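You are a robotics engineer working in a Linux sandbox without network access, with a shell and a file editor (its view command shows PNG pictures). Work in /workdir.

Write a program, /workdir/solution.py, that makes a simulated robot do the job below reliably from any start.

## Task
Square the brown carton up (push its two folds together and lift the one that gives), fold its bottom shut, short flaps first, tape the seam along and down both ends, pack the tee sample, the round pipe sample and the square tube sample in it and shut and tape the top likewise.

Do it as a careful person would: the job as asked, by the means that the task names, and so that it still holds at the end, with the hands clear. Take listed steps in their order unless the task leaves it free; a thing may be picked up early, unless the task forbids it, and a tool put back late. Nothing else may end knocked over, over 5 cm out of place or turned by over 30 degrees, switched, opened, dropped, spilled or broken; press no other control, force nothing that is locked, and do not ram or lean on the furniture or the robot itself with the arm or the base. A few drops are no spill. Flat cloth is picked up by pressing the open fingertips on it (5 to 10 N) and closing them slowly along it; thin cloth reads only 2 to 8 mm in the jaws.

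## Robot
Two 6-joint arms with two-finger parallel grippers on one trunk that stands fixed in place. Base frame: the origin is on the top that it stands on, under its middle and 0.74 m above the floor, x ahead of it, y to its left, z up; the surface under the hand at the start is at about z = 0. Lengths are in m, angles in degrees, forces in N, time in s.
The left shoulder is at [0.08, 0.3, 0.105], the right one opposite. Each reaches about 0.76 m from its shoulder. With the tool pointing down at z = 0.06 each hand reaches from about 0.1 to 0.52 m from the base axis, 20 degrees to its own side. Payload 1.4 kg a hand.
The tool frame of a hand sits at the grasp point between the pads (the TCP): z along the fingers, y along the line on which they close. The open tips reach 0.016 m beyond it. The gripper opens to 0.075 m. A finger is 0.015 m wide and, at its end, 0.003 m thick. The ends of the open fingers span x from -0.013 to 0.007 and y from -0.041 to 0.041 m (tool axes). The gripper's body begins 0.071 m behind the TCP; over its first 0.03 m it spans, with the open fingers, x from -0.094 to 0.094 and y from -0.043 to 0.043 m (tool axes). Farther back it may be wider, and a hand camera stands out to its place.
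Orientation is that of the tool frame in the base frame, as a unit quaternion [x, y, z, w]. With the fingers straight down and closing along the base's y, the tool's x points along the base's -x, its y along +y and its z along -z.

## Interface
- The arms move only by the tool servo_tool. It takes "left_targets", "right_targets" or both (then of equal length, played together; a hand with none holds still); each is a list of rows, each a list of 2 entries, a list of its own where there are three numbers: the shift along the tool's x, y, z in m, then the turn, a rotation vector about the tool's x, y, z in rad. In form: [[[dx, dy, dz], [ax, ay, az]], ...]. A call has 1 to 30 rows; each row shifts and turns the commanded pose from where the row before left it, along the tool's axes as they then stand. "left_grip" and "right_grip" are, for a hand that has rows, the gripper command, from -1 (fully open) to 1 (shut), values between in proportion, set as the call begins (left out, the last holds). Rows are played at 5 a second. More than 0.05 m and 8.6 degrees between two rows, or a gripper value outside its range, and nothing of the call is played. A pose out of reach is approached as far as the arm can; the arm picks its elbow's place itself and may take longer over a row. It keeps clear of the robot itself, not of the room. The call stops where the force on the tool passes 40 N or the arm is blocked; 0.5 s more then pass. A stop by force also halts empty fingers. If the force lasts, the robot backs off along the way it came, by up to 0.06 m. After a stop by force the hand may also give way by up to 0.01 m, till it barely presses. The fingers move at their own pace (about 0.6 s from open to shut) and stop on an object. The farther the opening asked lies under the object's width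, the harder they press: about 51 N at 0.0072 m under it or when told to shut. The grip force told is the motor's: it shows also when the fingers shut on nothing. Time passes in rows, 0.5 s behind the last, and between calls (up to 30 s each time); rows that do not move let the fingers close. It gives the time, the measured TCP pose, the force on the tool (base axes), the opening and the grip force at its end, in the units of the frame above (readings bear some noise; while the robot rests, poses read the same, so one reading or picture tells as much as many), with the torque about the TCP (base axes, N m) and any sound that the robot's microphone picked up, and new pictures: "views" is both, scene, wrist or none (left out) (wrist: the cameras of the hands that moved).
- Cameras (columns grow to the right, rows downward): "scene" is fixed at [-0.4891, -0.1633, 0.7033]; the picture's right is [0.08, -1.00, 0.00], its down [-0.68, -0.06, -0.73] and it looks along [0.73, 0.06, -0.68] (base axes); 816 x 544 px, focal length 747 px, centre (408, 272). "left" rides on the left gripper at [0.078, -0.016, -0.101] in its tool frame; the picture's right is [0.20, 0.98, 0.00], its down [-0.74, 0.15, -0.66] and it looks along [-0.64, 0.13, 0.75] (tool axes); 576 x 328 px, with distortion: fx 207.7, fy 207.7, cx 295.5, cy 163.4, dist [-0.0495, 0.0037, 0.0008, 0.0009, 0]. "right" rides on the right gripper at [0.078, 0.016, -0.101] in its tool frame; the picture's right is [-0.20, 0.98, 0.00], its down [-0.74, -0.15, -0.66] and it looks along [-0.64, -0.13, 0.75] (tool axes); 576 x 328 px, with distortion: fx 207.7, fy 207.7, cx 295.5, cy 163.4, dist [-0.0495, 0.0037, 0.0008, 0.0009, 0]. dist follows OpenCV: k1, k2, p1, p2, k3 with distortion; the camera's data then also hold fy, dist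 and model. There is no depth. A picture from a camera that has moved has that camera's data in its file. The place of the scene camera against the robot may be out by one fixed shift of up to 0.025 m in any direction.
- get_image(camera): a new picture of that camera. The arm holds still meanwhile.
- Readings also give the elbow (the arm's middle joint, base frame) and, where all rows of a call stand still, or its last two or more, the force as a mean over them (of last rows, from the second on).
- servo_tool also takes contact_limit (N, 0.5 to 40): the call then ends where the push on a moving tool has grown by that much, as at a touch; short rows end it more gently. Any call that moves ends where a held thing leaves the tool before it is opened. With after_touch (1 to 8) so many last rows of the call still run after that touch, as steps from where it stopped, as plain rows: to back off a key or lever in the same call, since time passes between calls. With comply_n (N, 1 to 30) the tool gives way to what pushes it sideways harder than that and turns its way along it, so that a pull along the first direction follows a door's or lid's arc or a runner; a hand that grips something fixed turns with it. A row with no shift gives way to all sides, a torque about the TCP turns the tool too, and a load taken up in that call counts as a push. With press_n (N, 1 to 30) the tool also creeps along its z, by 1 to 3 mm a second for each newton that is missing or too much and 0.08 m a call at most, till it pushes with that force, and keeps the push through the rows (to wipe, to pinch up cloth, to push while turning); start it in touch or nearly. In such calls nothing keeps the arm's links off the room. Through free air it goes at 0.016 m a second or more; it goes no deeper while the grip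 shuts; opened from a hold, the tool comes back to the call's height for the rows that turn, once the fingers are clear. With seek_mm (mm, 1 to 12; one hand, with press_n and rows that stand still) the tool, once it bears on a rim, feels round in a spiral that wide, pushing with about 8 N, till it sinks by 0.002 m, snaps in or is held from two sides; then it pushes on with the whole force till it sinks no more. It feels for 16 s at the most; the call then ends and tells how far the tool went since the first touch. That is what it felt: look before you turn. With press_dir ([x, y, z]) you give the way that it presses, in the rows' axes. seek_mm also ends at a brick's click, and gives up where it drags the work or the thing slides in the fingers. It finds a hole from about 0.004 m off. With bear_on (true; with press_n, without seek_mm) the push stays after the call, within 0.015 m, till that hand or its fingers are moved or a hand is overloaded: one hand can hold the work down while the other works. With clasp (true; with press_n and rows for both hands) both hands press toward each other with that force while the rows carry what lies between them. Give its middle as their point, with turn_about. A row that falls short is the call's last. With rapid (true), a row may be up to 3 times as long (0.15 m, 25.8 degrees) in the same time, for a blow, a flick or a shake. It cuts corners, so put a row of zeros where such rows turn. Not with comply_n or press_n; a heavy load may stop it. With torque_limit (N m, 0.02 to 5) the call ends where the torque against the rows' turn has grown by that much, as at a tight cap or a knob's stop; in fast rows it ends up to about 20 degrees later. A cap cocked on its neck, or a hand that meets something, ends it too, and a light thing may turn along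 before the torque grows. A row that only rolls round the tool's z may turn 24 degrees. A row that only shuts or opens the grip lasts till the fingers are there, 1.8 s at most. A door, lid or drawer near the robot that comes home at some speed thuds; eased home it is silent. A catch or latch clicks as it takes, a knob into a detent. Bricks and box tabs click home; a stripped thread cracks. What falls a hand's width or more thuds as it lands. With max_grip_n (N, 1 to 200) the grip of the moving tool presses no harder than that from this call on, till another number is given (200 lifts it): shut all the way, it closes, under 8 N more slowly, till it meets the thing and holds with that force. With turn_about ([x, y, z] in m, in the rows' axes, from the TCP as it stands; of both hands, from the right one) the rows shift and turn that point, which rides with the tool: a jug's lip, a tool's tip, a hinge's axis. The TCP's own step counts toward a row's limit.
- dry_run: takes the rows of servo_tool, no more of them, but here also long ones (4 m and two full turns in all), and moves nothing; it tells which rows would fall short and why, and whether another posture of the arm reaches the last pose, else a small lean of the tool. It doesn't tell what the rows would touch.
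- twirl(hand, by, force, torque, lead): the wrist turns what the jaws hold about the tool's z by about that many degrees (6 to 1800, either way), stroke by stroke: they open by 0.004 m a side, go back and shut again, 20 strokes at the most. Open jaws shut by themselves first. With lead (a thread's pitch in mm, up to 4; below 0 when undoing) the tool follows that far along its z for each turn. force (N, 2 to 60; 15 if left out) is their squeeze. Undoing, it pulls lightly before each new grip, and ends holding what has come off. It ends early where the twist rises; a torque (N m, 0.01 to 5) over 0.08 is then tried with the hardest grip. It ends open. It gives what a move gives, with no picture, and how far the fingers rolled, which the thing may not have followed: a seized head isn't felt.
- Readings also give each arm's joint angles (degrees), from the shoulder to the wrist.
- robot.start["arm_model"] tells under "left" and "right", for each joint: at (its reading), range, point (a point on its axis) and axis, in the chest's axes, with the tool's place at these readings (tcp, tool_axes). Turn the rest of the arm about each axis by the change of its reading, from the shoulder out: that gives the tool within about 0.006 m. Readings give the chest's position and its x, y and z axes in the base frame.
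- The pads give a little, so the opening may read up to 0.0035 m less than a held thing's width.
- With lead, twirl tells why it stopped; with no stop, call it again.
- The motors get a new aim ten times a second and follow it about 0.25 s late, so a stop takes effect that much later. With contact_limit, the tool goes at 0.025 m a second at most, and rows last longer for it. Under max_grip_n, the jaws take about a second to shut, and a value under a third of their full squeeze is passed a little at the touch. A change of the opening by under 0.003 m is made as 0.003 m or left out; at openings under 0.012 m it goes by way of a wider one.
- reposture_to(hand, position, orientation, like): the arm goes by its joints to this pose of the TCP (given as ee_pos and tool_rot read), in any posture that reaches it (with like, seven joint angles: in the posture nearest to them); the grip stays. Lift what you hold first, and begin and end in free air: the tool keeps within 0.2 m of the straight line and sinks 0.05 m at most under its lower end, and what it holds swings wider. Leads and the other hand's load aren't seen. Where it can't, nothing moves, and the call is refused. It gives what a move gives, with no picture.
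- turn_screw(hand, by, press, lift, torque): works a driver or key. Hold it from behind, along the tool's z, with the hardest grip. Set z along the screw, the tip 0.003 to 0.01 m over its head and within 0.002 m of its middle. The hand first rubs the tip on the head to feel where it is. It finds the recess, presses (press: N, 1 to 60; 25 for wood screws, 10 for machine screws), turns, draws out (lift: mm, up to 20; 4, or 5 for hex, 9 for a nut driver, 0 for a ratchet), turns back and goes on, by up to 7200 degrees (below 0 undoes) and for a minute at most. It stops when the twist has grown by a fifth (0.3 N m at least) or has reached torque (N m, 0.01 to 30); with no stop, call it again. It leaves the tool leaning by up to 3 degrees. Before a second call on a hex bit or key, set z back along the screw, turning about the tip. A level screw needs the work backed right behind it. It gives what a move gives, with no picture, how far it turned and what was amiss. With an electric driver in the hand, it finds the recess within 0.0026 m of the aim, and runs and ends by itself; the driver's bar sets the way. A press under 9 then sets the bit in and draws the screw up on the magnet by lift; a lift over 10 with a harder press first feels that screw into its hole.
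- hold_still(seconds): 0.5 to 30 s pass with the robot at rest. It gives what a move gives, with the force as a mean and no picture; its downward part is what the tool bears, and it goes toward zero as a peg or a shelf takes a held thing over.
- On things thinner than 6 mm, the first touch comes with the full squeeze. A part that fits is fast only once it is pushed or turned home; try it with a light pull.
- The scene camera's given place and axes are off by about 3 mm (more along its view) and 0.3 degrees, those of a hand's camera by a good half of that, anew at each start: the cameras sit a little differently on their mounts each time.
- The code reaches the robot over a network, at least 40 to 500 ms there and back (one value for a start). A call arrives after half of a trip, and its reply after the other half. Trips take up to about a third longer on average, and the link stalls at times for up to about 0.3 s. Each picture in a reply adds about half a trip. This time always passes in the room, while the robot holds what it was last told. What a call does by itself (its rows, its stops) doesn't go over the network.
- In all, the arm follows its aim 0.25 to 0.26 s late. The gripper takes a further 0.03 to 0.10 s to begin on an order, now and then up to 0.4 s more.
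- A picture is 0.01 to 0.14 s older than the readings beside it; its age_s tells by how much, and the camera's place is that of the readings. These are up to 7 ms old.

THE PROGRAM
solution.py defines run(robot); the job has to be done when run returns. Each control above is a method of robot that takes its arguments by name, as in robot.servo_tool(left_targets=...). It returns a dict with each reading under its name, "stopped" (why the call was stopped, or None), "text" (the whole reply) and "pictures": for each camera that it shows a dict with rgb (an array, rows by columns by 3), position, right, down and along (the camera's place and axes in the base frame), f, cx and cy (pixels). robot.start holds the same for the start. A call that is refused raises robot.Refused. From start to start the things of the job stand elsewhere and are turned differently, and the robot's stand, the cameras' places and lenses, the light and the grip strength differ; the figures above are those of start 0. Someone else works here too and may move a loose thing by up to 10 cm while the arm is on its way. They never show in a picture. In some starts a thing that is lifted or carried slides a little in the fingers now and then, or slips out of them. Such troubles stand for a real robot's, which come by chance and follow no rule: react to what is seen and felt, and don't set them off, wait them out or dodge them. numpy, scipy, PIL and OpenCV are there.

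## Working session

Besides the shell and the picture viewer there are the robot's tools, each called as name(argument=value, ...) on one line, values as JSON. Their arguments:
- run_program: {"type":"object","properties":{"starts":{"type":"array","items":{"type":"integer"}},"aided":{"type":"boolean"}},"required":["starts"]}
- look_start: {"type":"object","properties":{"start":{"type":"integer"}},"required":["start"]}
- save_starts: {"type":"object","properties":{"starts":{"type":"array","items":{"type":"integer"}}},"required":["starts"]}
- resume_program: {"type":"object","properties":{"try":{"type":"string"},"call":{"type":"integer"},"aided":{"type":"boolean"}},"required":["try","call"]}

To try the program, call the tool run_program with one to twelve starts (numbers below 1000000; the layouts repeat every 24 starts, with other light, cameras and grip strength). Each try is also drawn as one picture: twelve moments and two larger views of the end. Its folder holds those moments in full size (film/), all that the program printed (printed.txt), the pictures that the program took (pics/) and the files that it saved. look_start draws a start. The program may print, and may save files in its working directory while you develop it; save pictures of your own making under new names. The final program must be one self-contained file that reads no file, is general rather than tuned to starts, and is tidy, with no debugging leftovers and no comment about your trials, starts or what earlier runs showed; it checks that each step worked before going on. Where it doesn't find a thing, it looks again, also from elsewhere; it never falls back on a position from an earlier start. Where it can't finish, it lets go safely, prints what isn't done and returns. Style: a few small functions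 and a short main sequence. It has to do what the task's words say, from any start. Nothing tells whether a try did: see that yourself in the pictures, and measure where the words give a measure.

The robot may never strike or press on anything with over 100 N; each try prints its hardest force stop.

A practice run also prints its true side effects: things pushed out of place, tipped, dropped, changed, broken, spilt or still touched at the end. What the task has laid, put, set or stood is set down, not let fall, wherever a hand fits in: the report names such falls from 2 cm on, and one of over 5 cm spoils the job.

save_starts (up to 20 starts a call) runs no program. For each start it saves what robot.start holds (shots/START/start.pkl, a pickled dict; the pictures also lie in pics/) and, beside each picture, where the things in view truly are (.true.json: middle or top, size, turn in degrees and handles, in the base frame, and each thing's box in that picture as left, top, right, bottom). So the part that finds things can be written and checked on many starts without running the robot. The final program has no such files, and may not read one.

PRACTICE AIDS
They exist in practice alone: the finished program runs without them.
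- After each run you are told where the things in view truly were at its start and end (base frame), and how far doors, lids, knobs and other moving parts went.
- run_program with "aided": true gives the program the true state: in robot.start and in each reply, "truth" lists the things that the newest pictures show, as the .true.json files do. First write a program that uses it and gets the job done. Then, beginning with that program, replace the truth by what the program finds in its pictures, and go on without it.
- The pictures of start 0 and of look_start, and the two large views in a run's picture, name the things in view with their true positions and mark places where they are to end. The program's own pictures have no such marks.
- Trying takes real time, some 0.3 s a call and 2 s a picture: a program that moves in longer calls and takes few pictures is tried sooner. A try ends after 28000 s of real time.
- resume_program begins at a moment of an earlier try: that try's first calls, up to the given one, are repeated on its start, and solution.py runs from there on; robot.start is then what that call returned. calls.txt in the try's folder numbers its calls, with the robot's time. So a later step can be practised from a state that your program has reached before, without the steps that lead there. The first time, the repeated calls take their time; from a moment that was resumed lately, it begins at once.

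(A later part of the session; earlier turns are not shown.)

View /tmp/sheetB.png

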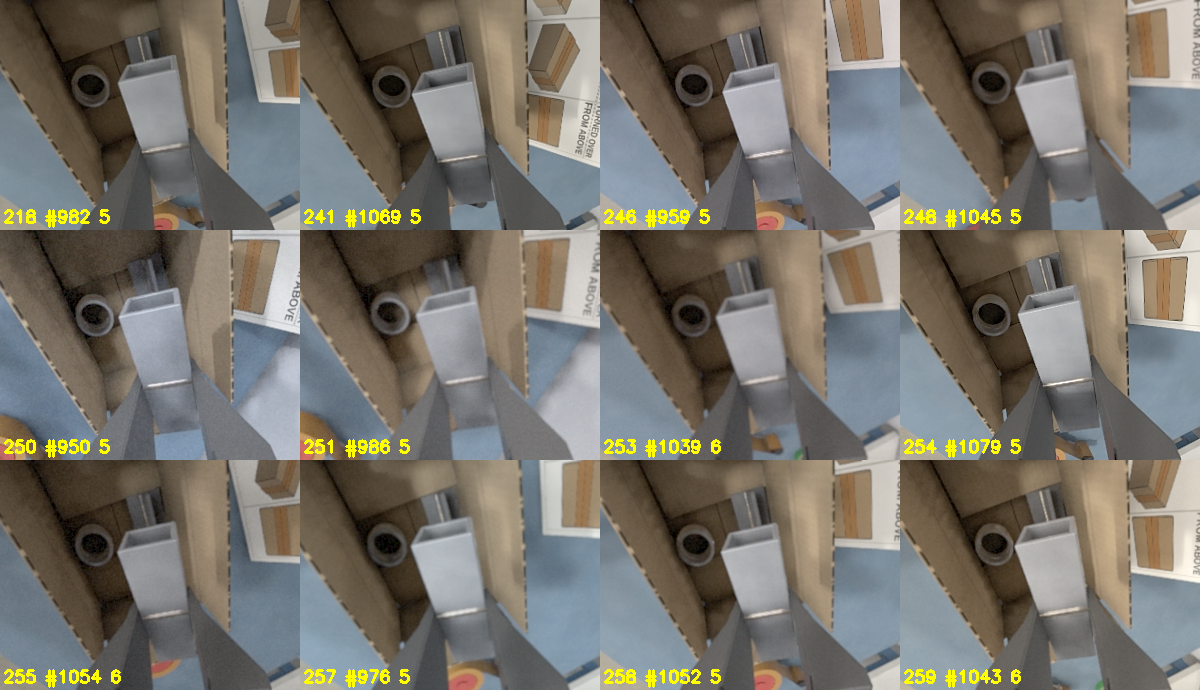

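View /tmp/sheetA.png

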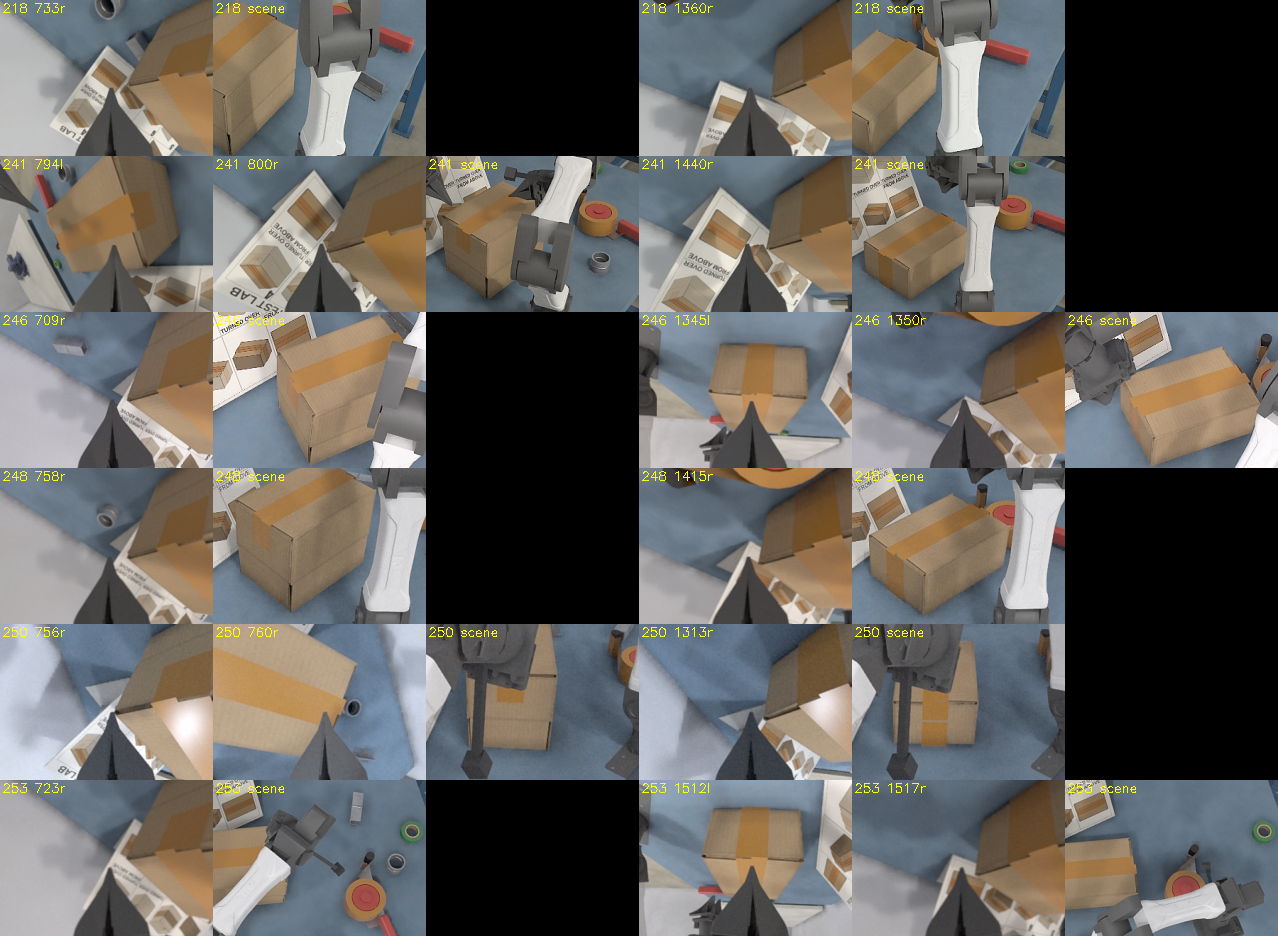

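View /tmp/sheet.png

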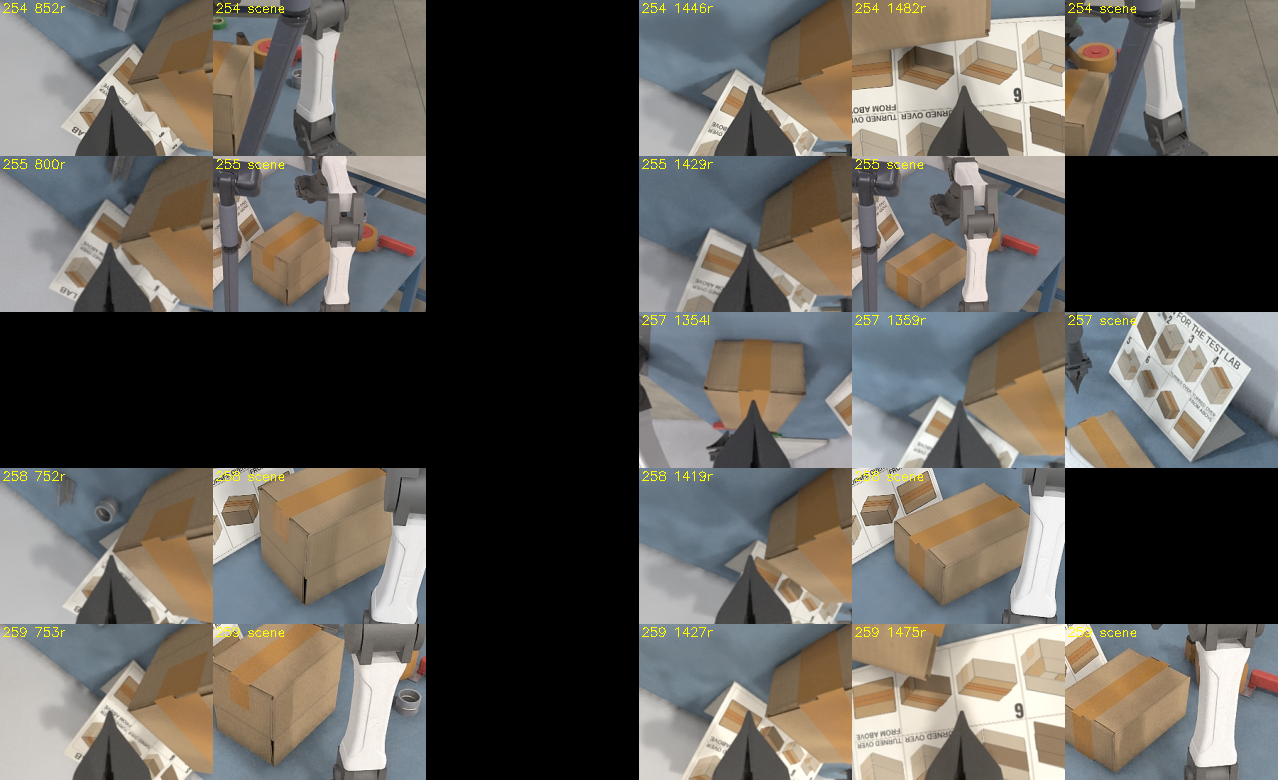

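```bash
cd /workdir; python3 dev/final.py; rm -rf /tmp/src_105; cp -r src /tmp/src_105; cp solution.py /tmp/final_105.py; diff /tmp/final_104.py solution.py; python3 -c "import solution"; rm -rf __pycache__
```

```text
undefined set()
unused anywhere set()
attributes never read set()
unused in grasps {'upright'}
2534 lines
2010a2011,2027
> def poised(b):
>     """The right hand's pose with the gun before the right end of the carton."""
>     return gun_at(seam(b.carton), -.16, -.06, 93) @ inv(b.held[1])
> 
> 
> def take_gun(b):
>     """Takes the gun with a hold that is fit for taping. From an awkward place it is first moved to a better one."""
>     grasp, = b.gun.grasps(True)
>     for _ in range(3):
>         pick(b, b.gun)
>         if ik(R, poised(b))[1] > 5:
>             return
>         put(b, free_spot(b, b.gun.x, (.3, .3, 90), turning_zone(),
>                          lambda pose: grasp_room(unladen(b), b.gun, pose @ grasp.pose(*grasp.usual), .06) - .004)[0])
>     raise Trouble('the tape gun cannot be taken for taping')
> 
> 
2137c2154
<     pick(b, b.gun)
---
>     take_gun(b)
2139,2140c2156
<     approach(b, b.carton, lambda: {R: gun_at(seam(b.carton), -.16, -.06, 93) @ inv(b.held[1]),
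<                                    L: on_top(b.carton, -.045, 0, .07, 0, 36)}, {L: .071})
---
>     approach(b, b.carton, lambda: {R: poised(b), L: on_top(b.carton, -.045, 0, .07, 0, 36)}, {L: .071})
2143c2159
<     b.move(R, gun_at(seam(b.carton), -.16, -.06, 93) @ inv(b.held[1]))
---
>     b.move(R, poised(b))
```

run_program(starts=[251,264,266,271,273,275,276,280,284,286,287])

```text
start 251: the program ran to its end; ended at 1917 s after 1371 calls; force stops 0; side effects: none; picture: runs/105_start251/film.png
truly, at the start (base frame, m): tee sample middle [0.324, -0.66, 0.018], turned 19.0 degrees; brown carton inside top [0.128, -0.005, 0.079], turned -120.0 degrees; round pipe sample middle [0.287, -0.393, 0.019], turned 117.0 degrees; square tube sample middle [0.521, -0.652, 0.015], turned 120.0 degrees; red tape gun middle [0.144, -0.523, 0.029], turned 5.0 degrees; insulating tape middle [0.305, -0.78, 0.01], turned -96.0 degrees; brown carton right top flap middle [0.148, -0.23, 0.004], turned to -0.0 degrees (shut 90.0, open 0.0); brown carton back top flap middle [0.169, -0.202, 0.011], turned to 0.0 degrees (shut 90.0, open 0.0); brown carton left wall middle [0.184, 0.003, 0.008], turned to 2.0 degrees (shut 90.0, open 0.0); brown carton left top flap middle [0.258, -0.039, 0.008], turned to 0.0 degrees (shut 90.0, open 0.0); brown carton left bottom flap middle [0.111, 0.045, 0.008], turned to 0.0 degrees (shut 90.0, open 0.0); brown carton front top flap middle [0.244, -0.072, 0.002], turned to 0.0 degrees (shut 90.0, open 0.0); brown carton back wall middle [0.092, -0.157, 0.011], turned to 178.0 degrees (shut 90.0, open 0.0); brown carton front bottom flap middle [0.09, 0.017, 0.002], turned to 0.0 degrees (shut 90.0, open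 0.0); leaflet middle [0.479, -0.259, 0.133], turned -97.0 degrees
truly, at the end (base frame, m): brown carton middle [0.349, -0.119, 0.052], turned -79.0 degrees; red tape gun middle [0.14, -0.526, 0.029], turned 1.0 degrees; brown carton back top flap middle [0.237, -0.147, 0.103], turned to 90.2 degrees (shut 90.0, open 0.0); brown carton right top flap middle [0.287, -0.21, 0.095], turned to 96.5 degrees (shut 90.0, open 0.0); brown carton front top flap middle [0.312, -0.127, 0.103], turned to 90.3 degrees (shut 90.0, open 0.0); brown carton right wall middle [0.296, -0.247, 0.052], turned to 87.4 degrees (shut 90.0, open 0.0); brown carton back wall middle [0.2, -0.155, 0.052], turned to 92.6 degrees (shut 90.0, open 0.0); leaflet middle [0.475, -0.252, 0.133], turned -98.0 degrees
truly, parts that move: brown carton right top flap turns from 90 (shut) to 0 (open) degrees: -0 at the start, -0 to 159 on the way, 96.5 at the end; brown carton back top flap turns from 90 (shut) to 0 (open) degrees: 0 at the start, -1.1 to 90.5 on the way, 90.2 at the end; brown carton left wall turns from 90 (shut) to 0 (open) degrees: 2 at the start, 2 to 135 on the way, 87.4 at the end; brown carton left top flap turns from 90 (shut) to 0 (open) degrees: 0 at the start, 0 to 153.5 on the way, 93 at the end; brown carton left bottom flap turns from 90 (shut) to 0 (open) degrees: 0 at the start, 0 to 153.7 on the way, 89.7 at the end; brown carton front top flap turns from 90 (shut) to 0 (open) degrees: 0 at the start, -1.7 to 90.4 on the way, 90.3 at the end; brown carton back wall turns from 90 (shut) to 0 (open) degrees: 178 at the start, 45 to 178 on the way, 92.6 at the end; brown carton front bottom flap turns from 90 (shut) to 0 (open) degrees: 0 at the start, 0 to 90.5 on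 the way, 90 at the end
The carton is packed and taped.

start 264: the program ran to its end; ended at 1836 s after 1297 calls; force stops 0; side effects: none; picture: runs/105_start264/film.png
truly, at the start (base frame, m): brown carton middle [0.103, -0.145, 0.002], turned -45.0 degrees; tee sample middle [0.693, -0.204, 0.018], turned -148.0 degrees; brown carton inside top [0.071, -0.176, 0.079], turned -45.0 degrees; round pipe sample middle [0.582, -0.17, 0.019], turned -133.0 degrees; square tube sample middle [0.753, -0.38, 0.015], turned 40.0 degrees; red tape gun middle [0.401, -0.41, 0.029], turned 50.0 degrees; brown carton back top flap middle [0.271, -0.188, 0.011], turned to 0.0 degrees (shut 90.0, open 0.0); brown carton back wall middle [0.209, -0.251, 0.011], turned to 178.0 degrees (shut 90.0, open 0.0); brown carton back bottom flap middle [0.146, -0.314, 0.011], turned to 0.0 degrees (shut 90.0, open 0.0); leaflet middle [0.404, 0.041, 0.133], turned -44.0 degrees; brown carton front top flap middle [0.165, -0.082, 0.002], turned to 0.0 degrees (shut 90.0, open 0.0); insulating tape middle [0.697, -0.477, 0.01], turned -51.0 degrees; brown carton left top flap middle [0.138, -0.06, 0.008], turned to 0.0 degrees (shut 90.0, open 0.0); brown carton left wall middle [0.078, -0.12, 0.008], turned to 2.0 degrees (shut 90.0, open 0.0); brown carton front bottom flap middle [0.04, -0.208, 0.002], turned to 0.0 degrees (shut 90.0, open 0.0); brown carton left bottom flap middle [0.018, -0.18, 0.008], turned to 0.0 degrees (shut 90.0, open 0.0)
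truly, at the end (base frame, m): brown carton middle [0.382, -0.161, 0.052], turned -54.0 degrees; brown carton back top flap middle [0.293, -0.234, 0.103], turned to 90.2 degrees (shut 90.0, open 0.0); brown carton right top flap middle [0.364, -0.269, 0.095], turned to 96.8 degrees (shut 90.0, open 0.0); brown carton back wall middle [0.262, -0.256, 0.052], turned to 92.5 degrees (shut 90.0, open 0.0); brown carton left top flap middle [0.28, -0.148, 0.098], turned to 91.5 degrees (shut 90.0, open 0.0); brown carton right wall middle [0.388, -0.299, 0.052], turned to 87.5 degrees (shut 90.0, open 0.0); brown carton left wall middle [0.256, -0.118, 0.052], turned to 87.5 degrees (shut 90.0, open 0.0); red tape gun middle [0.405, -0.416, 0.029], turned 47.0 degrees; leaflet middle [0.404, 0.041, 0.133], turned -44.0 degrees; brown carton front top flap middle [0.352, -0.183, 0.103], turned to 90.3 degrees (shut 90.0, open 0.0)
truly, parts that move: brown carton back top flap turns from 90 (shut) to 0 (open) degrees: 0 at the start, -0.6 to 90.5 on the way, 90.2 at the end; brown carton back wall turns from 90 (shut) to 0 (open) degrees: 178 at the start, 45 to 178 on the way, 92.5 at the end; brown carton back bottom flap turns from 90 (shut) to 0 (open) degrees: 0 at the start, -1.4 to 90.5 on the way, 90 at the end; brown carton front top flap turns from 90 (shut) to 0 (open) degrees: 0 at the start, -1.7 to 90.4 on the way, 90.3 at the end; brown carton left top flap turns from 90 (shut) to 0 (open) degrees: 0 at the start, 0 to 149.8 on the way, 91.5 at the end; brown carton left wall turns from 90 (shut) to 0 (open) degrees: 2 at the start, 2 to 135 on the way, 87.5 at the end; brown carton front bottom flap turns from 90 (shut) to 0 (open) degrees: 0 at the start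, 0 to 90.4 on the way, 90 at the end; brown carton left bottom flap turns from 90 (shut) to 0 (open) degrees: 0 at the start, 0 to 154.6 on the way, 89.7 at the end
The carton is packed and taped.

start 266: the program ran to its end; ended at 1674 s after 900 calls; force stops 0; side effects: none; picture: runs/105_start266/film.png
truly, at the start (base frame, m): brown carton middle [0.127, -0.162, 0.002], turned -49.0 degrees; tee sample middle [0.682, -0.295, 0.018], turned 40.0 degrees; brown carton inside top [0.093, -0.192, 0.079], turned -49.0 degrees; round pipe sample middle [0.562, -0.283, 0.019], turned -63.0 degrees; square tube sample middle [0.789, -0.232, 0.015], turned 58.0 degrees; red tape gun middle [0.436, -0.445, 0.029], turned 50.0 degrees; brown carton back top flap middle [0.292, -0.217, 0.011], turned to 0.0 degrees (shut 90.0, open 0.0); leaflet middle [0.356, 0.05, 0.133], turned -33.0 degrees; brown carton back wall middle [0.225, -0.276, 0.011], turned to 178.0 degrees (shut 90.0, open 0.0); brown carton back bottom flap middle [0.158, -0.334, 0.011], turned to 0.0 degrees (shut 90.0, open 0.0); brown carton front top flap middle [0.194, -0.104, 0.002], turned to 0.0 degrees (shut 90.0, open 0.0); brown carton left top flap middle [0.168, -0.08, 0.008], turned to 0.0 degrees (shut 90.0, open 0.0); brown carton left wall middle [0.104, -0.136, 0.008], turned to 2.0 degrees (shut 90.0, open 0.0); brown carton front bottom flap middle [0.06, -0.221, 0.002], turned to 0.0 degrees (shut 90.0, open 0.0); brown carton left bottom flap middle [0.04, -0.192, 0.008], turned to 0.0 degrees (shut 90.0, open 0.0)
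truly, at the end (base frame, m): brown carton middle [0.306, -0.243, 0.002], turned -96.0 degrees; tee sample middle [0.299, -0.501, 0.018], turned 26.0 degrees; square tube sample middle [0.508, -0.141, 0.015], turned -48.0 degrees; brown carton back bottom flap middle [0.228, -0.238, 0.182], turned to -44.3 degrees (shut 90.0, open 0.0); brown carton back wall middle [0.306, -0.247, 0.155], turned to 91.3 degrees (shut 90.0, open 0.0); brown carton back top flap middle [0.394, -0.256, 0.156], turned to -0.1 degrees (shut 90.0, open 0.0); brown carton left bottom flap middle [0.234, -0.124, 0.079], turned to -0.1 degrees (shut 90.0, open 0.0); brown carton left wall middle [0.318, -0.134, 0.079], turned to 88.7 degrees (shut 90.0, open 0.0); red tape gun middle [0.473, -0.524, 0.029], turned 43.0 degrees; brown carton front bottom flap middle [0.218, -0.234, 0.003], turned to 1.1 degrees (shut 90.0, open 0.0); leaflet middle [0.466, 0.072, 0.133], turned -48.0 degrees; brown carton front top flap middle [0.395, -0.253, 0.002], turned to 1.0 degrees (shut 90.0, open 0.0); brown carton left top flap middle [0.402, -0.147, 0.079], turned to 5.2 degrees (shut 90.0, open 0.0)
truly, parts that move: brown carton back top flap turns from 90 (shut) to 0 (open) degrees: 0 at the start, -1.7 to 0 on the way, -0.1 at the end; brown carton back wall turns from 90 (shut) to 0 (open) degrees: 178 at the start, 45 to 178 on the way, 91.3 at the end; brown carton back bottom flap turns from 90 (shut) to 0 (open) degrees: 0 at the start, -85.7 to 15.5 on the way, -44.3 at the end; brown carton front top flap turns from 90 (shut) to 0 (open) degrees: 0 at the start, 0 to 7.7 on the way, 1 at the end; brown carton left top flap turns from 90 (shut) to 0 (open) degrees: 0 at the start,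 0 to 19.3 on the way, 5.2 at the end; brown carton left wall turns from 90 (shut) to 0 (open) degrees: 2 at the start, 2 to 135 on the way, 88.7 at the end; brown carton front bottom flap turns from 90 (shut) to 0 (open) degrees: 0 at the start, 0 to 1.4 on the way, 1.1 at the end; brown carton left bottom flap turns from 90 (shut) to 0 (open) degrees: 0 at the start, -0.2 to 0 on the way, -0.1 at the end
Not done: turning it bottom up, folding its bottom, taping its bottom, turning it upright, packing the tee, packing the pipe, packing the tube, folding its top, taping its top, putting things back (the carton does not stand).

start 271: the program ran to its end; ended at 2316 s after 1368 calls; force stops 0; side effects: none; picture: runs/105_start271/film.png
truly, at the start (base frame, m): brown carton middle [0.103, -0.145, 0.002], turned -45.0 degrees; tee sample middle [0.787, -0.224, 0.018], turned 150.0 degrees; brown carton inside top [0.071, -0.176, 0.079], turned -45.0 degrees; round pipe sample middle [0.704, -0.38, 0.019], turned -41.0 degrees; square tube sample middle [0.536, -0.214, 0.015], turned 77.0 degrees; red tape gun middle [0.401, -0.41, 0.029], turned 50.0 degrees; brown carton back top flap middle [0.271, -0.188, 0.011], turned to 0.0 degrees (shut 90.0, open 0.0); brown carton back wall middle [0.209, -0.251, 0.011], turned to 178.0 degrees (shut 90.0, open 0.0); brown carton back bottom flap middle [0.146, -0.314, 0.011], turned to 0.0 degrees (shut 90.0, open 0.0); leaflet middle [0.404, 0.041, 0.133], turned -45.0 degrees; brown carton front top flap middle [0.165, -0.082, 0.002], turned to 0.0 degrees (shut 90.0, open 0.0); brown carton left top flap middle [0.138, -0.06, 0.008], turned to 0.0 degrees (shut 90.0, open 0.0); brown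 carton left wall middle [0.078, -0.12, 0.008], turned to 2.0 degrees (shut 90.0, open 0.0); brown carton front bottom flap middle [0.04, -0.208, 0.002], turned to 0.0 degrees (shut 90.0, open 0.0); brown carton left bottom flap middle [0.018, -0.18, 0.008], turned to 0.0 degrees (shut 90.0, open 0.0)
truly, at the end (base frame, m): brown carton middle [0.391, -0.164, 0.052], turned -50.0 degrees; brown carton back top flap middle [0.306, -0.242, 0.103], turned to 90.1 degrees (shut 90.0, open 0.0); brown carton back wall middle [0.277, -0.267, 0.052], turned to 92.5 degrees (shut 90.0, open 0.0); red tape gun middle [0.411, -0.427, 0.029], turned 45.0 degrees; brown carton left top flap middle [0.288, -0.158, 0.098], turned to 92.2 degrees (shut 90.0, open 0.0); brown carton left wall middle [0.262, -0.13, 0.052], turned to 87.5 degrees (shut 90.0, open 0.0); leaflet middle [0.404, 0.041, 0.133], turned -45.0 degrees; brown carton front top flap middle [0.362, -0.188, 0.103], turned to 90.4 degrees (shut 90.0, open 0.0)
truly, parts that move: brown carton back top flap turns from 90 (shut) to 0 (open) degrees: 0 at the start, -1 to 90.4 on the way, 90.1 at the end; brown carton back wall turns from 90 (shut) to 0 (open) degrees: 178 at the start, 45 to 178 on the way, 92.5 at the end; brown carton back bottom flap turns from 90 (shut) to 0 (open) degrees: 0 at the start, -1.6 to 90.6 on the way, 90 at the end; brown carton front top flap turns from 90 (shut) to 0 (open) degrees: 0 at the start, -1.8 to 90.4 on the way, 90.4 at the end; brown carton left top flap turns from 90 (shut) to 0 (open) degrees: 0 at the start, 0 to 152.1 on the way, 92.2 at the end; brown carton left wall turns from 90 (shut) to 0 (open) degrees: 2 at the start, 2 to 135 on the way, 87.5 at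 the end; brown carton front bottom flap turns from 90 (shut) to 0 (open) degrees: 0 at the start, 0 to 90.6 on the way, 90 at the end; brown carton left bottom flap turns from 90 (shut) to 0 (open) degrees: 0 at the start, 0 to 154.3 on the way, 89.7 at the end
The carton is packed and taped.

start 273: the program ran to its end; ended at 2387 s after 1564 calls; force stops 0; side effects: none; picture: runs/105_start273/film.png
truly, at the start (base frame, m): tee sample middle [0.608, -0.193, 0.018], turned 140.0 degrees; brown carton inside top [0.093, -0.175, 0.079], turned -67.0 degrees; round pipe sample middle [0.685, -0.099, 0.019], turned -132.0 degrees; square tube sample middle [0.608, -0.382, 0.015], turned -66.0 degrees; brown carton back top flap middle [0.274, -0.262, 0.011], turned to 0.0 degrees (shut 90.0, open 0.0); red tape gun middle [0.401, -0.48, 0.029], turned 50.0 degrees; brown carton back wall middle [0.192, -0.297, 0.011], turned to 178.0 degrees (shut 90.0, open 0.0); leaflet middle [0.422, 0.034, 0.133], turned -35.0 degrees; brown carton front top flap middle [0.216, -0.124, 0.002], turned to 0.0 degrees (shut 90.0, open 0.0); brown carton left top flap middle [0.199, -0.093, 0.008], turned to 0.0 degrees (shut 90.0, open 0.0); brown carton back bottom flap middle [0.11, -0.331, 0.011], turned to 0.0 degrees (shut 90.0, open 0.0); brown carton left wall middle [0.121, -0.126, 0.008], turned to 2.0 degrees (shut 90.0, open 0.0); brown carton front bottom flap middle [0.052, -0.192, 0.002], turned to 0.0 degrees (shut 90.0, open 0.0); brown carton left bottom flap middle [0.042, -0.158, 0.008], turned to 0.0 degrees (shut 90.0, open 0.0); insulating tape middle [0.697, -0.548, 0.01], turned -51.0 degrees
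truly, at the end (base frame, m): brown carton middle [0.386, -0.166, 0.052], turned -53.0 degrees; brown carton back top flap middle [0.297, -0.24, 0.103], turned to 90.2 degrees (shut 90.0, open 0.0); brown carton right top flap middle [0.369, -0.275, 0.095], turned to 96.6 degrees (shut 90.0, open 0.0); leaflet middle [0.365, 0.041, 0.133], turned -34.0 degrees; brown carton back wall middle [0.266, -0.263, 0.052], turned to 92.4 degrees (shut 90.0, open 0.0); brown carton left top flap middle [0.283, -0.155, 0.097], turned to 93.1 degrees (shut 90.0, open 0.0); red tape gun middle [0.405, -0.481, 0.029], turned 48.0 degrees; brown carton left wall middle [0.259, -0.125, 0.052], turned to 87.6 degrees (shut 90.0, open 0.0); brown carton right wall middle [0.393, -0.304, 0.052], turned to 87.6 degrees (shut 90.0, open 0.0); brown carton front top flap middle [0.355, -0.189, 0.103], turned to 90.4 degrees (shut 90.0, open 0.0)
truly, parts that move: brown carton back top flap turns from 90 (shut) to 0 (open) degrees: 0 at the start, -1.9 to 90.5 on the way, 90.2 at the end; brown carton back wall turns from 90 (shut) to 0 (open) degrees: 178 at the start, 45 to 178 on the way, 92.4 at the end; brown carton front top flap turns from 90 (shut) to 0 (open) degrees: 0 at the start, -1.7 to 90.4 on the way, 90.4 at the end; brown carton left top flap turns from 90 (shut) to 0 (open) degrees: 0 at the start, 0 to 153.7 on the way, 93.1 at the end; brown carton back bottom flap turns from 90 (shut) to 0 (open) degrees: 0 at the start, -3 to 90.7 on the way, 90 at the end; brown carton left wall turns from 90 (shut) to 0 (open) degrees: 2 at the start, 2 to 135 on the way, 87.6 at the end; brown carton front bottom flap turns from 90 (shut) to 0 (open) degrees: 0 at the start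, -1.1 to 90.7 on the way, 90 at the end; brown carton left bottom flap turns from 90 (shut) to 0 (open) degrees: 0 at the start, 0 to 159.8 on the way, 89.7 at the end
Not done: putting things back (the left hand cannot reach there).

start 275: the program ran to its end; ended at 1942 s after 1400 calls; force stops 0; side effects: none; picture: runs/105_start275/film.png
truly, at the start (base frame, m): tee sample middle [0.324, -0.66, 0.018], turned 19.0 degrees; brown carton inside top [0.128, -0.005, 0.079], turned -120.0 degrees; round pipe sample middle [0.287, -0.393, 0.019], turned 117.0 degrees; square tube sample middle [0.521, -0.652, 0.015], turned 120.0 degrees; red tape gun middle [0.144, -0.523, 0.029], turned 5.0 degrees; insulating tape middle [0.305, -0.78, 0.01], turned -96.0 degrees; brown carton right top flap middle [0.148, -0.23, 0.004], turned to -0.0 degrees (shut 90.0, open 0.0); brown carton back top flap middle [0.169, -0.202, 0.011], turned to 0.0 degrees (shut 90.0, open 0.0); brown carton left wall middle [0.184, 0.003, 0.008], turned to 2.0 degrees (shut 90.0, open 0.0); brown carton left top flap middle [0.258, -0.039, 0.008], turned to 0.0 degrees (shut 90.0, open 0.0); brown carton left bottom flap middle [0.111, 0.045, 0.008], turned to 0.0 degrees (shut 90.0, open 0.0); brown carton front top flap middle [0.244, -0.072, 0.002], turned to 0.0 degrees (shut 90.0, open 0.0); brown carton back wall middle [0.092, -0.157, 0.011], turned to 178.0 degrees (shut 90.0, open 0.0); brown carton front bottom flap middle [0.09, 0.017, 0.002], turned to 0.0 degrees (shut 90.0, open 0.0); leaflet middle [0.479, -0.259, 0.133], turned -97.0 degrees
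truly, at the end (base frame, m): brown carton middle [0.351, -0.122, 0.052], turned -82.0 degrees; brown carton left top flap middle [0.267, -0.063, 0.098], turned to 91.9 degrees (shut 90.0, open 0.0); red tape gun middle [0.144, -0.527, 0.029], turned 0.0 degrees; brown carton left wall middle [0.26, -0.025, 0.052], turned to 87.5 degrees (shut 90.0, open 0.0); brown carton back top flap middle [0.238, -0.144, 0.103], turned to 90.1 degrees (shut 90.0, open 0.0); brown carton front top flap middle [0.313, -0.128, 0.103], turned to 90.3 degrees (shut 90.0, open 0.0); brown carton right top flap middle [0.284, -0.209, 0.096], turned to 95.5 degrees (shut 90.0, open 0.0); brown carton back wall middle [0.2, -0.149, 0.052], turned to 92.5 degrees (shut 90.0, open 0.0); brown carton right wall middle [0.291, -0.247, 0.052], turned to 87.5 degrees (shut 90.0, open 0.0); leaflet middle [0.464, -0.266, 0.133], turned -98.0 degrees
truly, parts that move: brown carton right top flap turns from 90 (shut) to 0 (open) degrees: -0 at the start, -0 to 157.3 on the way, 95.5 at the end; brown carton back top flap turns from 90 (shut) to 0 (open) degrees: 0 at the start, -1.5 to 90.5 on the way, 90.1 at the end; brown carton left wall turns from 90 (shut) to 0 (open) degrees: 2 at the start, 2 to 135 on the way, 87.5 at the end; brown carton left top flap turns from 90 (shut) to 0 (open) degrees: 0 at the start, 0 to 151.8 on the way, 91.9 at the end; brown carton left bottom flap turns from 90 (shut) to 0 (open) degrees: 0 at the start, 0 to 153.6 on the way, 89.7 at the end; brown carton front top flap turns from 90 (shut) to 0 (open) degrees: 0 at the start, -1.7 to 90.4 on the way, 90.3 at the end; brown carton back wall turns from 90 (shut) to 0 (open) degrees: 178 at the start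, 45 to 178 on the way, 92.5 at the end; brown carton front bottom flap turns from 90 (shut) to 0 (open) degrees: 0 at the start, 0 to 90.4 on the way, 90 at the end
The carton is packed and taped.

start 276: the program ran to its end; ended at 2731 s after 1483 calls; force stops 0; side effects: none; picture: runs/105_start276/film.png
truly, at the start (base frame, m): tee sample middle [0.763, -0.298, 0.018], turned 95.0 degrees; brown carton inside top [0.145, -0.155, 0.079], turned -72.0 degrees; round pipe sample middle [0.749, -0.124, 0.019], turned 77.0 degrees; square tube sample middle [0.68, -0.454, 0.015], turned -110.0 degrees; brown carton back top flap middle [0.318, -0.257, 0.011], turned to 0.0 degrees (shut 90.0, open 0.0); brown carton back wall middle [0.233, -0.284, 0.011], turned to 178.0 degrees (shut 90.0, open 0.0); red tape gun middle [0.471, -0.48, 0.029], turned 50.0 degrees; leaflet middle [0.466, 0.017, 0.133], turned -43.0 degrees; brown carton front top flap middle [0.273, -0.114, 0.002], turned to 0.0 degrees (shut 90.0, open 0.0); brown carton back bottom flap middle [0.149, -0.311, 0.011], turned to 0.0 degrees (shut 90.0, open 0.0); brown carton left top flap middle [0.258, -0.082, 0.008], turned to 0.0 degrees (shut 90.0, open 0.0); brown carton left wall middle [0.177, -0.108, 0.008], turned to 2.0 degrees (shut 90.0, open 0.0); brown carton front bottom flap middle [0.103, -0.168, 0.002], turned to 0.0 degrees (shut 90.0, open 0.0); brown carton left bottom flap middle [0.096, -0.133, 0.008], turned to 0.0 degrees (shut 90.0, open 0.0)
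truly, at the end (base frame, m): brown carton middle [0.379, -0.164, 0.052], turned -54.0 degrees; brown carton back top flap middle [0.289, -0.237, 0.103], turned to 90.2 degrees (shut 90.0, open 0.0); brown carton right top flap middle [0.361, -0.272, 0.095], turned to 95.9 degrees (shut 90.0, open 0.0); brown carton back wall middle [0.259, -0.259, 0.052], turned to 92.4 degrees (shut 90.0, open 0.0); brown carton right wall middle [0.385, -0.302, 0.052], turned to 87.6 degrees (shut 90.0, open 0.0); brown carton left top flap middle [0.276, -0.151, 0.098], turned to 91.5 degrees (shut 90.0, open 0.0); brown carton left wall middle [0.253, -0.121, 0.052], turned to 87.6 degrees (shut 90.0, open 0.0); brown carton front top flap middle [0.348, -0.186, 0.103], turned to 90.3 degrees (shut 90.0, open 0.0); red tape gun middle [0.467, -0.479, 0.029], turned 49.0 degrees; leaflet middle [0.452, 0.006, 0.133], turned -44.0 degrees
truly, parts that move: brown carton back top flap turns from 90 (shut) to 0 (open) degrees: 0 at the start, -0.9 to 90.5 on the way, 90.2 at the end; brown carton back wall turns from 90 (shut) to 0 (open) degrees: 178 at the start, 45 to 178 on the way, 92.4 at the end; brown carton front top flap turns from 90 (shut) to 0 (open) degrees: 0 at the start, -1.5 to 90.4 on the way, 90.3 at the end; brown carton back bottom flap turns from 90 (shut) to 0 (open) degrees: 0 at the start, -1.6 to 90.6 on the way, 90 at the end; brown carton left top flap turns from 90 (shut) to 0 (open) degrees: 0 at the start, 0 to 149.9 on the way, 91.5 at the end; brown carton left wall turns from 90 (shut) to 0 (open) degrees: 2 at the start, 2 to 135 on the way, 87.6 at the end; brown carton front bottom flap turns from 90 (shut) to 0 (open) degrees: 0 at the start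, 0 to 90.5 on the way, 90 at the end; brown carton left bottom flap turns from 90 (shut) to 0 (open) degrees: 0 at the start, 0 to 156.6 on the way, 89.7 at the end
The carton is packed and taped.

start 280: the program ran to its end; ended at 2445 s after 1432 calls; force stops 0; side effects: none; picture: runs/105_start280/film.png
truly, at the start (base frame, m): brown carton middle [0.157, -0.186, 0.002], turned -67.0 degrees; tee sample middle [0.648, -0.331, 0.018], turned -69.0 degrees; brown carton inside top [0.116, -0.204, 0.079], turned -67.0 degrees; round pipe sample middle [0.385, -0.269, 0.019], turned -143.0 degrees; square tube sample middle [0.789, -0.465, 0.015], turned -100.0 degrees; brown carton right bottom flap middle [0.151, -0.39, 0.004], turned to -0.0 degrees (shut 90.0, open 0.0); brown carton back bottom flap middle [0.134, -0.359, 0.011], turned to 0.0 degrees (shut 90.0, open 0.0); brown carton back wall middle [0.215, -0.324, 0.011], turned to 178.0 degrees (shut 90.0, open 0.0); leaflet middle [0.406, -0.022, 0.133], turned -41.0 degrees; brown carton back top flap middle [0.297, -0.29, 0.011], turned to 0.0 degrees (shut 90.0, open 0.0); red tape gun middle [0.471, -0.551, 0.029], turned 50.0 degrees; brown carton front bottom flap middle [0.075, -0.221, 0.002], turned to 0.0 degrees (shut 90.0, open 0.0); brown carton left top flap middle [0.222, -0.121, 0.008], turned to 0.0 degrees (shut 90.0, open 0.0); brown carton left bottom flap middle [0.065, -0.187, 0.008], turned to 0.0 degrees (shut 90.0, open 0.0); brown carton front top flap middle [0.239, -0.152, 0.002], turned to 0.0 degrees (shut 90.0, open 0.0); brown carton left wall middle [0.144, -0.154, 0.008], turned to 2.0 degrees (shut 90.0, open 0.0)
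truly, at the end (base frame, m): brown carton middle [0.372, -0.168, 0.052], turned -54.0 degrees; brown carton back top flap middle [0.282, -0.241, 0.103], turned to 90.2 degrees (shut 90.0, open 0.0); brown carton right top flap middle [0.354, -0.276, 0.096], turned to 95.4 degrees (shut 90.0, open 0.0); brown carton left top flap middle [0.27, -0.155, 0.098], turned to 91.4 degrees (shut 90.0, open 0.0); brown carton left wall middle [0.246, -0.125, 0.052], turned to 87.5 degrees (shut 90.0, open 0.0); brown carton front top flap middle [0.341, -0.19, 0.103], turned to 90.3 degrees (shut 90.0, open 0.0); leaflet middle [0.403, -0.024, 0.133], turned -41.0 degrees; red tape gun middle [0.466, -0.551, 0.029], turned 46.0 degrees
truly, parts that move: brown carton right bottom flap turns from 90 (shut) to 0 (open) degrees: -0 at the start, -0 to 156.7 on the way, 89.7 at the end; brown carton back bottom flap turns from 90 (shut) to 0 (open) degrees: 0 at the start, -1.4 to 90.5 on the way, 90 at the end; brown carton back wall turns from 90 (shut) to 0 (open) degrees: 178 at the start, 45 to 178 on the way, 92.5 at the end; brown carton back top flap turns from 90 (shut) to 0 (open) degrees: 0 at the start, -2.1 to 90.5 on the way, 90.2 at the end; brown carton front bottom flap turns from 90 (shut) to 0 (open) degrees: 0 at the start, 0 to 90.5 on the way, 90 at the end; brown carton left top flap turns from 90 (shut) to 0 (open) degrees: 0 at the start, 0 to 149.4 on the way, 91.4 at the end; brown carton left bottom flap turns from 90 (shut) to 0 (open) degrees: 0 at the start, 0 to 155.5 on the way, 89.7 at the end; brown carton front top flap turns from 90 (shut) to 0 (open) degrees: 0 at the start, -1.7 to 90.4 on the way, 90.3 at the end
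The carton is packed and taped.

start 284: the program ran to its end; ended at 1517 s after 1081 calls; force stops 0; side effects: none; picture: runs/105_start284/film.png
truly, at the start (base frame, m): brown carton middle [0.109, -0.138, 0.002], turned -43.0 degrees; tee sample middle [0.622, -0.245, 0.018], turned 115.0 degrees; brown carton inside top [0.078, -0.171, 0.079], turned -43.0 degrees; round pipe sample middle [0.739, -0.4, 0.019], turned -29.0 degrees; square tube sample middle [0.814, -0.338, 0.015], turned 89.0 degrees; red tape gun middle [0.401, -0.41, 0.029], turned 50.0 degrees; leaflet middle [0.358, 0.043, 0.133], turned -30.0 degrees; brown carton back top flap middle [0.279, -0.174, 0.011], turned to 0.0 degrees (shut 90.0, open 0.0); brown carton back wall middle [0.219, -0.24, 0.011], turned to 178.0 degrees (shut 90.0, open 0.0); brown carton back bottom flap middle [0.158, -0.305, 0.011], turned to 0.0 degrees (shut 90.0, open 0.0); brown carton front top flap middle [0.169, -0.073, 0.002], turned to 0.0 degrees (shut 90.0, open 0.0); insulating tape middle [0.697, -0.477, 0.01], turned -51.0 degrees; brown carton left top flap middle [0.14, -0.052, 0.008], turned to 0.0 degrees (shut 90.0, open 0.0); brown carton left wall middle [0.083, -0.114, 0.008], turned to 2.0 degrees (shut 90.0, open 0.0); brown carton front bottom flap middle [0.048, -0.203, 0.002], turned to 0.0 degrees (shut 90.0, open 0.0); brown carton left bottom flap middle [0.025, -0.177, 0.008], turned to 0.0 degrees (shut 90.0, open 0.0)
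truly, at the end (base frame, m): brown carton middle [0.382, -0.156, 0.052], turned -53.0 degrees; round pipe sample middle [0.391, -0.599, 0.019], turned -33.0 degrees; square tube sample middle [0.317, -0.535, 0.015], turned 33.0 degrees; brown carton back top flap middle [0.264, -0.254, 0.141], turned to 0.7 degrees (shut 90.0, open 0.0); brown carton right top flap middle [0.391, -0.294, 0.137], turned to -0.0 degrees (shut 90.0, open 0.0); brown carton left top flap middle [0.257, -0.118, 0.137], turned to 4.3 degrees (shut 90.0, open 0.0); brown carton back wall middle [0.264, -0.254, 0.052], turned to 92.5 degrees (shut 90.0, open 0.0); brown carton right wall middle [0.391, -0.294, 0.052], turned to 87.5 degrees (shut 90.0, open 0.0); brown carton left wall middle [0.255, -0.116, 0.052], turned to 87.5 degrees (shut 90.0, open 0.0); brown carton front top flap middle [0.382, -0.156, 0.141], turned to 0.4 degrees (shut 90.0, open 0.0); leaflet middle [0.421, 0.031, 0.133], turned -32.0 degrees; brown carton right bottom flap middle [0.366, -0.265, 0.007], turned to 91.9 degrees (shut 90.0, open 0.0); brown carton left bottom flap middle [0.28, -0.146, 0.007], turned to 92.2 degrees (shut 90.0, open 0.0)
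truly, parts that move: brown carton back top flap turns from 90 (shut) to 0 (open) degrees: 0 at the start, -1.4 to 0.7 on the way, 0.7 at the end; brown carton back wall turns from 90 (shut) to 0 (open) degrees: 178 at the start, 45 to 178 on the way, 92.5 at the end; brown carton back bottom flap turns from 90 (shut) to 0 (open) degrees: 0 at the start, -0.4 to 90.7 on the way, 90.2 at the end; brown carton front top flap turns from 90 (shut) to 0 (open) degrees: 0 at the start, -1.7 to 1.6 on the way, 0.4 at the end; brown carton left top flap turns from 90 (shut) to 0 (open) degrees: 0 at the start, 0 to 17.6 on the way, 4.3 at the end; brown carton left wall turns from 90 (shut) to 0 (open) degrees: 2 at the start, 2 to 135 on the way, 87.5 at the end; brown carton front bottom flap turns from 90 (shut) to 0 (open) degrees: 0 at the start, 0 to 90.6 on the way, 90.3 at the end; brown carton left bottom flap turns from 90 (shut) to 0 (open) degrees: 0 at the start, 0 to 156.8 on the way, 92.2 at the end
Not done: packing the tee, packing the pipe, packing the tube, folding its top, taping its top, putting things back (the tee sample was missed).

start 286: the program ran to its end; ended at 1978 s after 1361 calls; force stops 0; side effects: none; picture: runs/105_start286/film.png
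truly, at the start (base frame, m): brown carton middle [0.169, -0.023, 0.002], turned -86.0 degrees; tee sample middle [0.478, -0.554, 0.018], turned 84.0 degrees; brown carton inside top [0.125, -0.026, 0.079], turned -86.0 degrees; round pipe sample middle [0.296, -0.379, 0.019], turned -35.0 degrees; square tube sample middle [0.408, -0.726, 0.015], turned 46.0 degrees; brown carton back top flap middle [0.268, -0.166, 0.011], turned to 0.0 degrees (shut 90.0, open 0.0); brown carton back wall middle [0.179, -0.172, 0.011], turned to 178.0 degrees (shut 90.0, open 0.0); leaflet middle [0.48, -0.094, 0.133], turned -106.0 degrees; brown carton back bottom flap middle [0.091, -0.178, 0.011], turned to 0.0 degrees (shut 90.0, open 0.0); red tape gun middle [0.144, -0.523, 0.029], turned 5.0 degrees; brown carton front top flap middle [0.258, -0.017, 0.002], turned to 0.0 degrees (shut 90.0, open 0.0); brown carton left top flap middle [0.251, 0.018, 0.008], turned to 0.0 degrees (shut 90.0, open 0.0); brown carton left wall middle [0.167, 0.012, 0.008], turned to 2.0 degrees (shut 90.0, open 0.0); brown carton front bottom flap middle [0.08, -0.029, 0.002], turned to 0.0 degrees (shut 90.0, open 0.0); brown carton left bottom flap middle [0.082, 0.007, 0.008], turned to 0.0 degrees (shut 90.0, open 0.0)
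truly, at the end (base frame, m): brown carton middle [0.284, -0.181, 0.052], turned -99.0 degrees; brown carton left top flap middle [0.221, -0.099, 0.098], turned to 92.1 degrees (shut 90.0, open 0.0); red tape gun middle [0.147, -0.518, 0.029], turned 9.0 degrees; brown carton left wall middle [0.226, -0.061, 0.052], turned to 87.5 degrees (shut 90.0, open 0.0); brown carton right top flap middle [0.194, -0.244, 0.095], turned to 96.4 degrees (shut 90.0, open 0.0); brown carton back top flap middle [0.169, -0.168, 0.103], turned to 90.1 degrees (shut 90.0, open 0.0); brown carton right wall middle [0.19, -0.282, 0.052], turned to 87.5 degrees (shut 90.0, open 0.0); brown carton front top flap middle [0.247, -0.174, 0.103], turned to 90.3 degrees (shut 90.0, open 0.0); brown carton back wall middle [0.132, -0.162, 0.052], turned to 92.5 degrees (shut 90.0, open 0.0); brown carton left bottom flap middle [0.221, -0.099, 0.005], turned to 89.7 degrees (shut 90.0, open 0.0); brown carton back bottom flap middle [0.169, -0.168, 0.002], turned to 90.0 degrees (shut 90.0, open 0.0); brown carton front bottom flap middle [0.247, -0.174, 0.002], turned to 90.0 degrees (shut 90.0, open 0.0); leaflet middle [0.465, -0.082, 0.133], turned -113.0 degrees
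truly, parts that move: brown carton back top flap turns from 90 (shut) to 0 (open) degrees: 0 at the start, -0.4 to 90.5 on the way, 90.1 at the end; brown carton back wall turns from 90 (shut) to 0 (open) degrees: 178 at the start, 45 to 178 on the way, 92.5 at the end; brown carton back bottom flap turns from 90 (shut) to 0 (open) degrees: 0 at the start, -1.7 to 90.6 on the way, 90 at the end; brown carton front top flap turns from 90 (shut) to 0 (open) degrees: 0 at the start, -1.3 to 90.4 on the way, 90.3 at the end; brown carton left top flap turns from 90 (shut) to 0 (open) degrees: 0 at the start, 0 to 152.1 on the way, 92.1 at the end; brown carton left wall turns from 90 (shut) to 0 (open) degrees: 2 at the start, 2 to 135 on the way, 87.5 at the end; brown carton front bottom flap turns from 90 (shut) to 0 (open) degrees: 0 at the start, 0 to 90.5 on the way, 90 at the end; brown carton left bottom flap turns from 90 (shut) to 0 (open) degrees: 0 at the start, 0 to 155.2 on the way, 89.7 at the end
The carton is packed and taped.

start 287: the program ran to its end; ended at 2045 s after 1393 calls; force stops 1, the hardest at 40 N; side effects: none; picture: runs/105_start287/film.png
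truly, at the start (base frame, m): tee sample middle [0.812, -0.411, 0.018], turned 51.0 degrees; round pipe sample middle [0.549, -0.226, 0.019], turned -20.0 degrees; square tube sample middle [0.594, -0.35, 0.015], turned 104.0 degrees; brown carton right top flap middle [0.324, -0.289, 0.004], turned to -0.0 degrees (shut 90.0, open 0.0); brown carton back top flap middle [0.306, -0.259, 0.011], turned to 0.0 degrees (shut 90.0, open 0.0); brown carton right wall middle [0.257, -0.342, 0.004], turned to 2.0 degrees (shut 90.0, open 0.0); red tape gun middle [0.401, -0.48, 0.029], turned 50.0 degrees; brown carton back wall middle [0.236, -0.314, 0.011], turned to 178.0 degrees (shut 90.0, open 0.0); leaflet middle [0.33, 0.008, 0.133], turned -58.0 degrees; brown carton right bottom flap middle [0.19, -0.394, 0.004], turned to -0.0 degrees (shut 90.0, open 0.0); brown carton front top flap middle [0.214, -0.141, 0.002], turned to 0.0 degrees (shut 90.0, open 0.0); brown carton back bottom flap middle [0.165, -0.368, 0.011], turned to 0.0 degrees (shut 90.0, open 0.0); brown carton left top flap middle [0.189, -0.116, 0.008], turned to 0.0 degrees (shut 90.0, open 0.0); brown carton left wall middle [0.122, -0.168, 0.008], turned to 2.0 degrees (shut 90.0, open 0.0); brown carton front bottom flap middle [0.074, -0.25, 0.002], turned to 0.0 degrees (shut 90.0, open 0.0); brown carton left bottom flap middle [0.055, -0.22, 0.008], turned to 0.0 degrees (shut 90.0, open 0.0)
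truly, at the end (base frame, m): brown carton middle [0.377, -0.162, 0.052], turned -54.0 degrees; brown carton back top flap middle [0.288, -0.235, 0.103], turned to 90.2 degrees (shut 90.0, open 0.0); brown carton right top flap middle [0.359, -0.27, 0.095], turned to 96.0 degrees (shut 90.0, open 0.0); brown carton back wall middle [0.257, -0.258, 0.052], turned to 92.5 degrees (shut 90.0, open 0.0); red tape gun middle [0.398, -0.482, 0.029], turned 48.0 degrees; brown carton right wall middle [0.383, -0.3, 0.052], turned to 87.5 degrees (shut 90.0, open 0.0); brown carton left top flap middle [0.275, -0.149, 0.098], turned to 92.1 degrees (shut 90.0, open 0.0); brown carton left wall middle [0.251, -0.12, 0.052], turned to 87.5 degrees (shut 90.0, open 0.0); brown carton front top flap middle [0.346, -0.184, 0.103], turned to 90.4 degrees (shut 90.0, open 0.0); leaflet middle [0.398, 0.045, 0.133], turned -49.0 degrees
truly, parts that move: brown carton right top flap turns from 90 (shut) to 0 (open) degrees: -0 at the start, -0 to 158.2 on the way, 96 at the end; brown carton back top flap turns from 90 (shut) to 0 (open) degrees: 0 at the start, -1.3 to 90.5 on the way, 90.2 at the end; brown carton right wall turns from 90 (shut) to 0 (open) degrees: 2 at the start, 2 to 135 on the way, 87.5 at the end; brown carton back wall turns from 90 (shut) to 0 (open) degrees: 178 at the start, 45 to 178 on the way, 92.5 at the end; brown carton right bottom flap turns from 90 (shut) to 0 (open) degrees: -0 at the start, -0 to 156.5 on the way, 89.7 at the end; brown carton front top flap turns from 90 (shut) to 0 (open) degrees: 0 at the start, -0.9 to 90.4 on the way, 90.4 at the end; brown carton back bottom flap turns from 90 (shut) to 0 (open) degrees: 0 at the start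, -1.6 to 90.6 on the way, 90 at the end; brown carton left top flap turns from 90 (shut) to 0 (open) degrees: 0 at the start, 0 to 152 on the way, 92.1 at the end
The carton is packed and taped.
```

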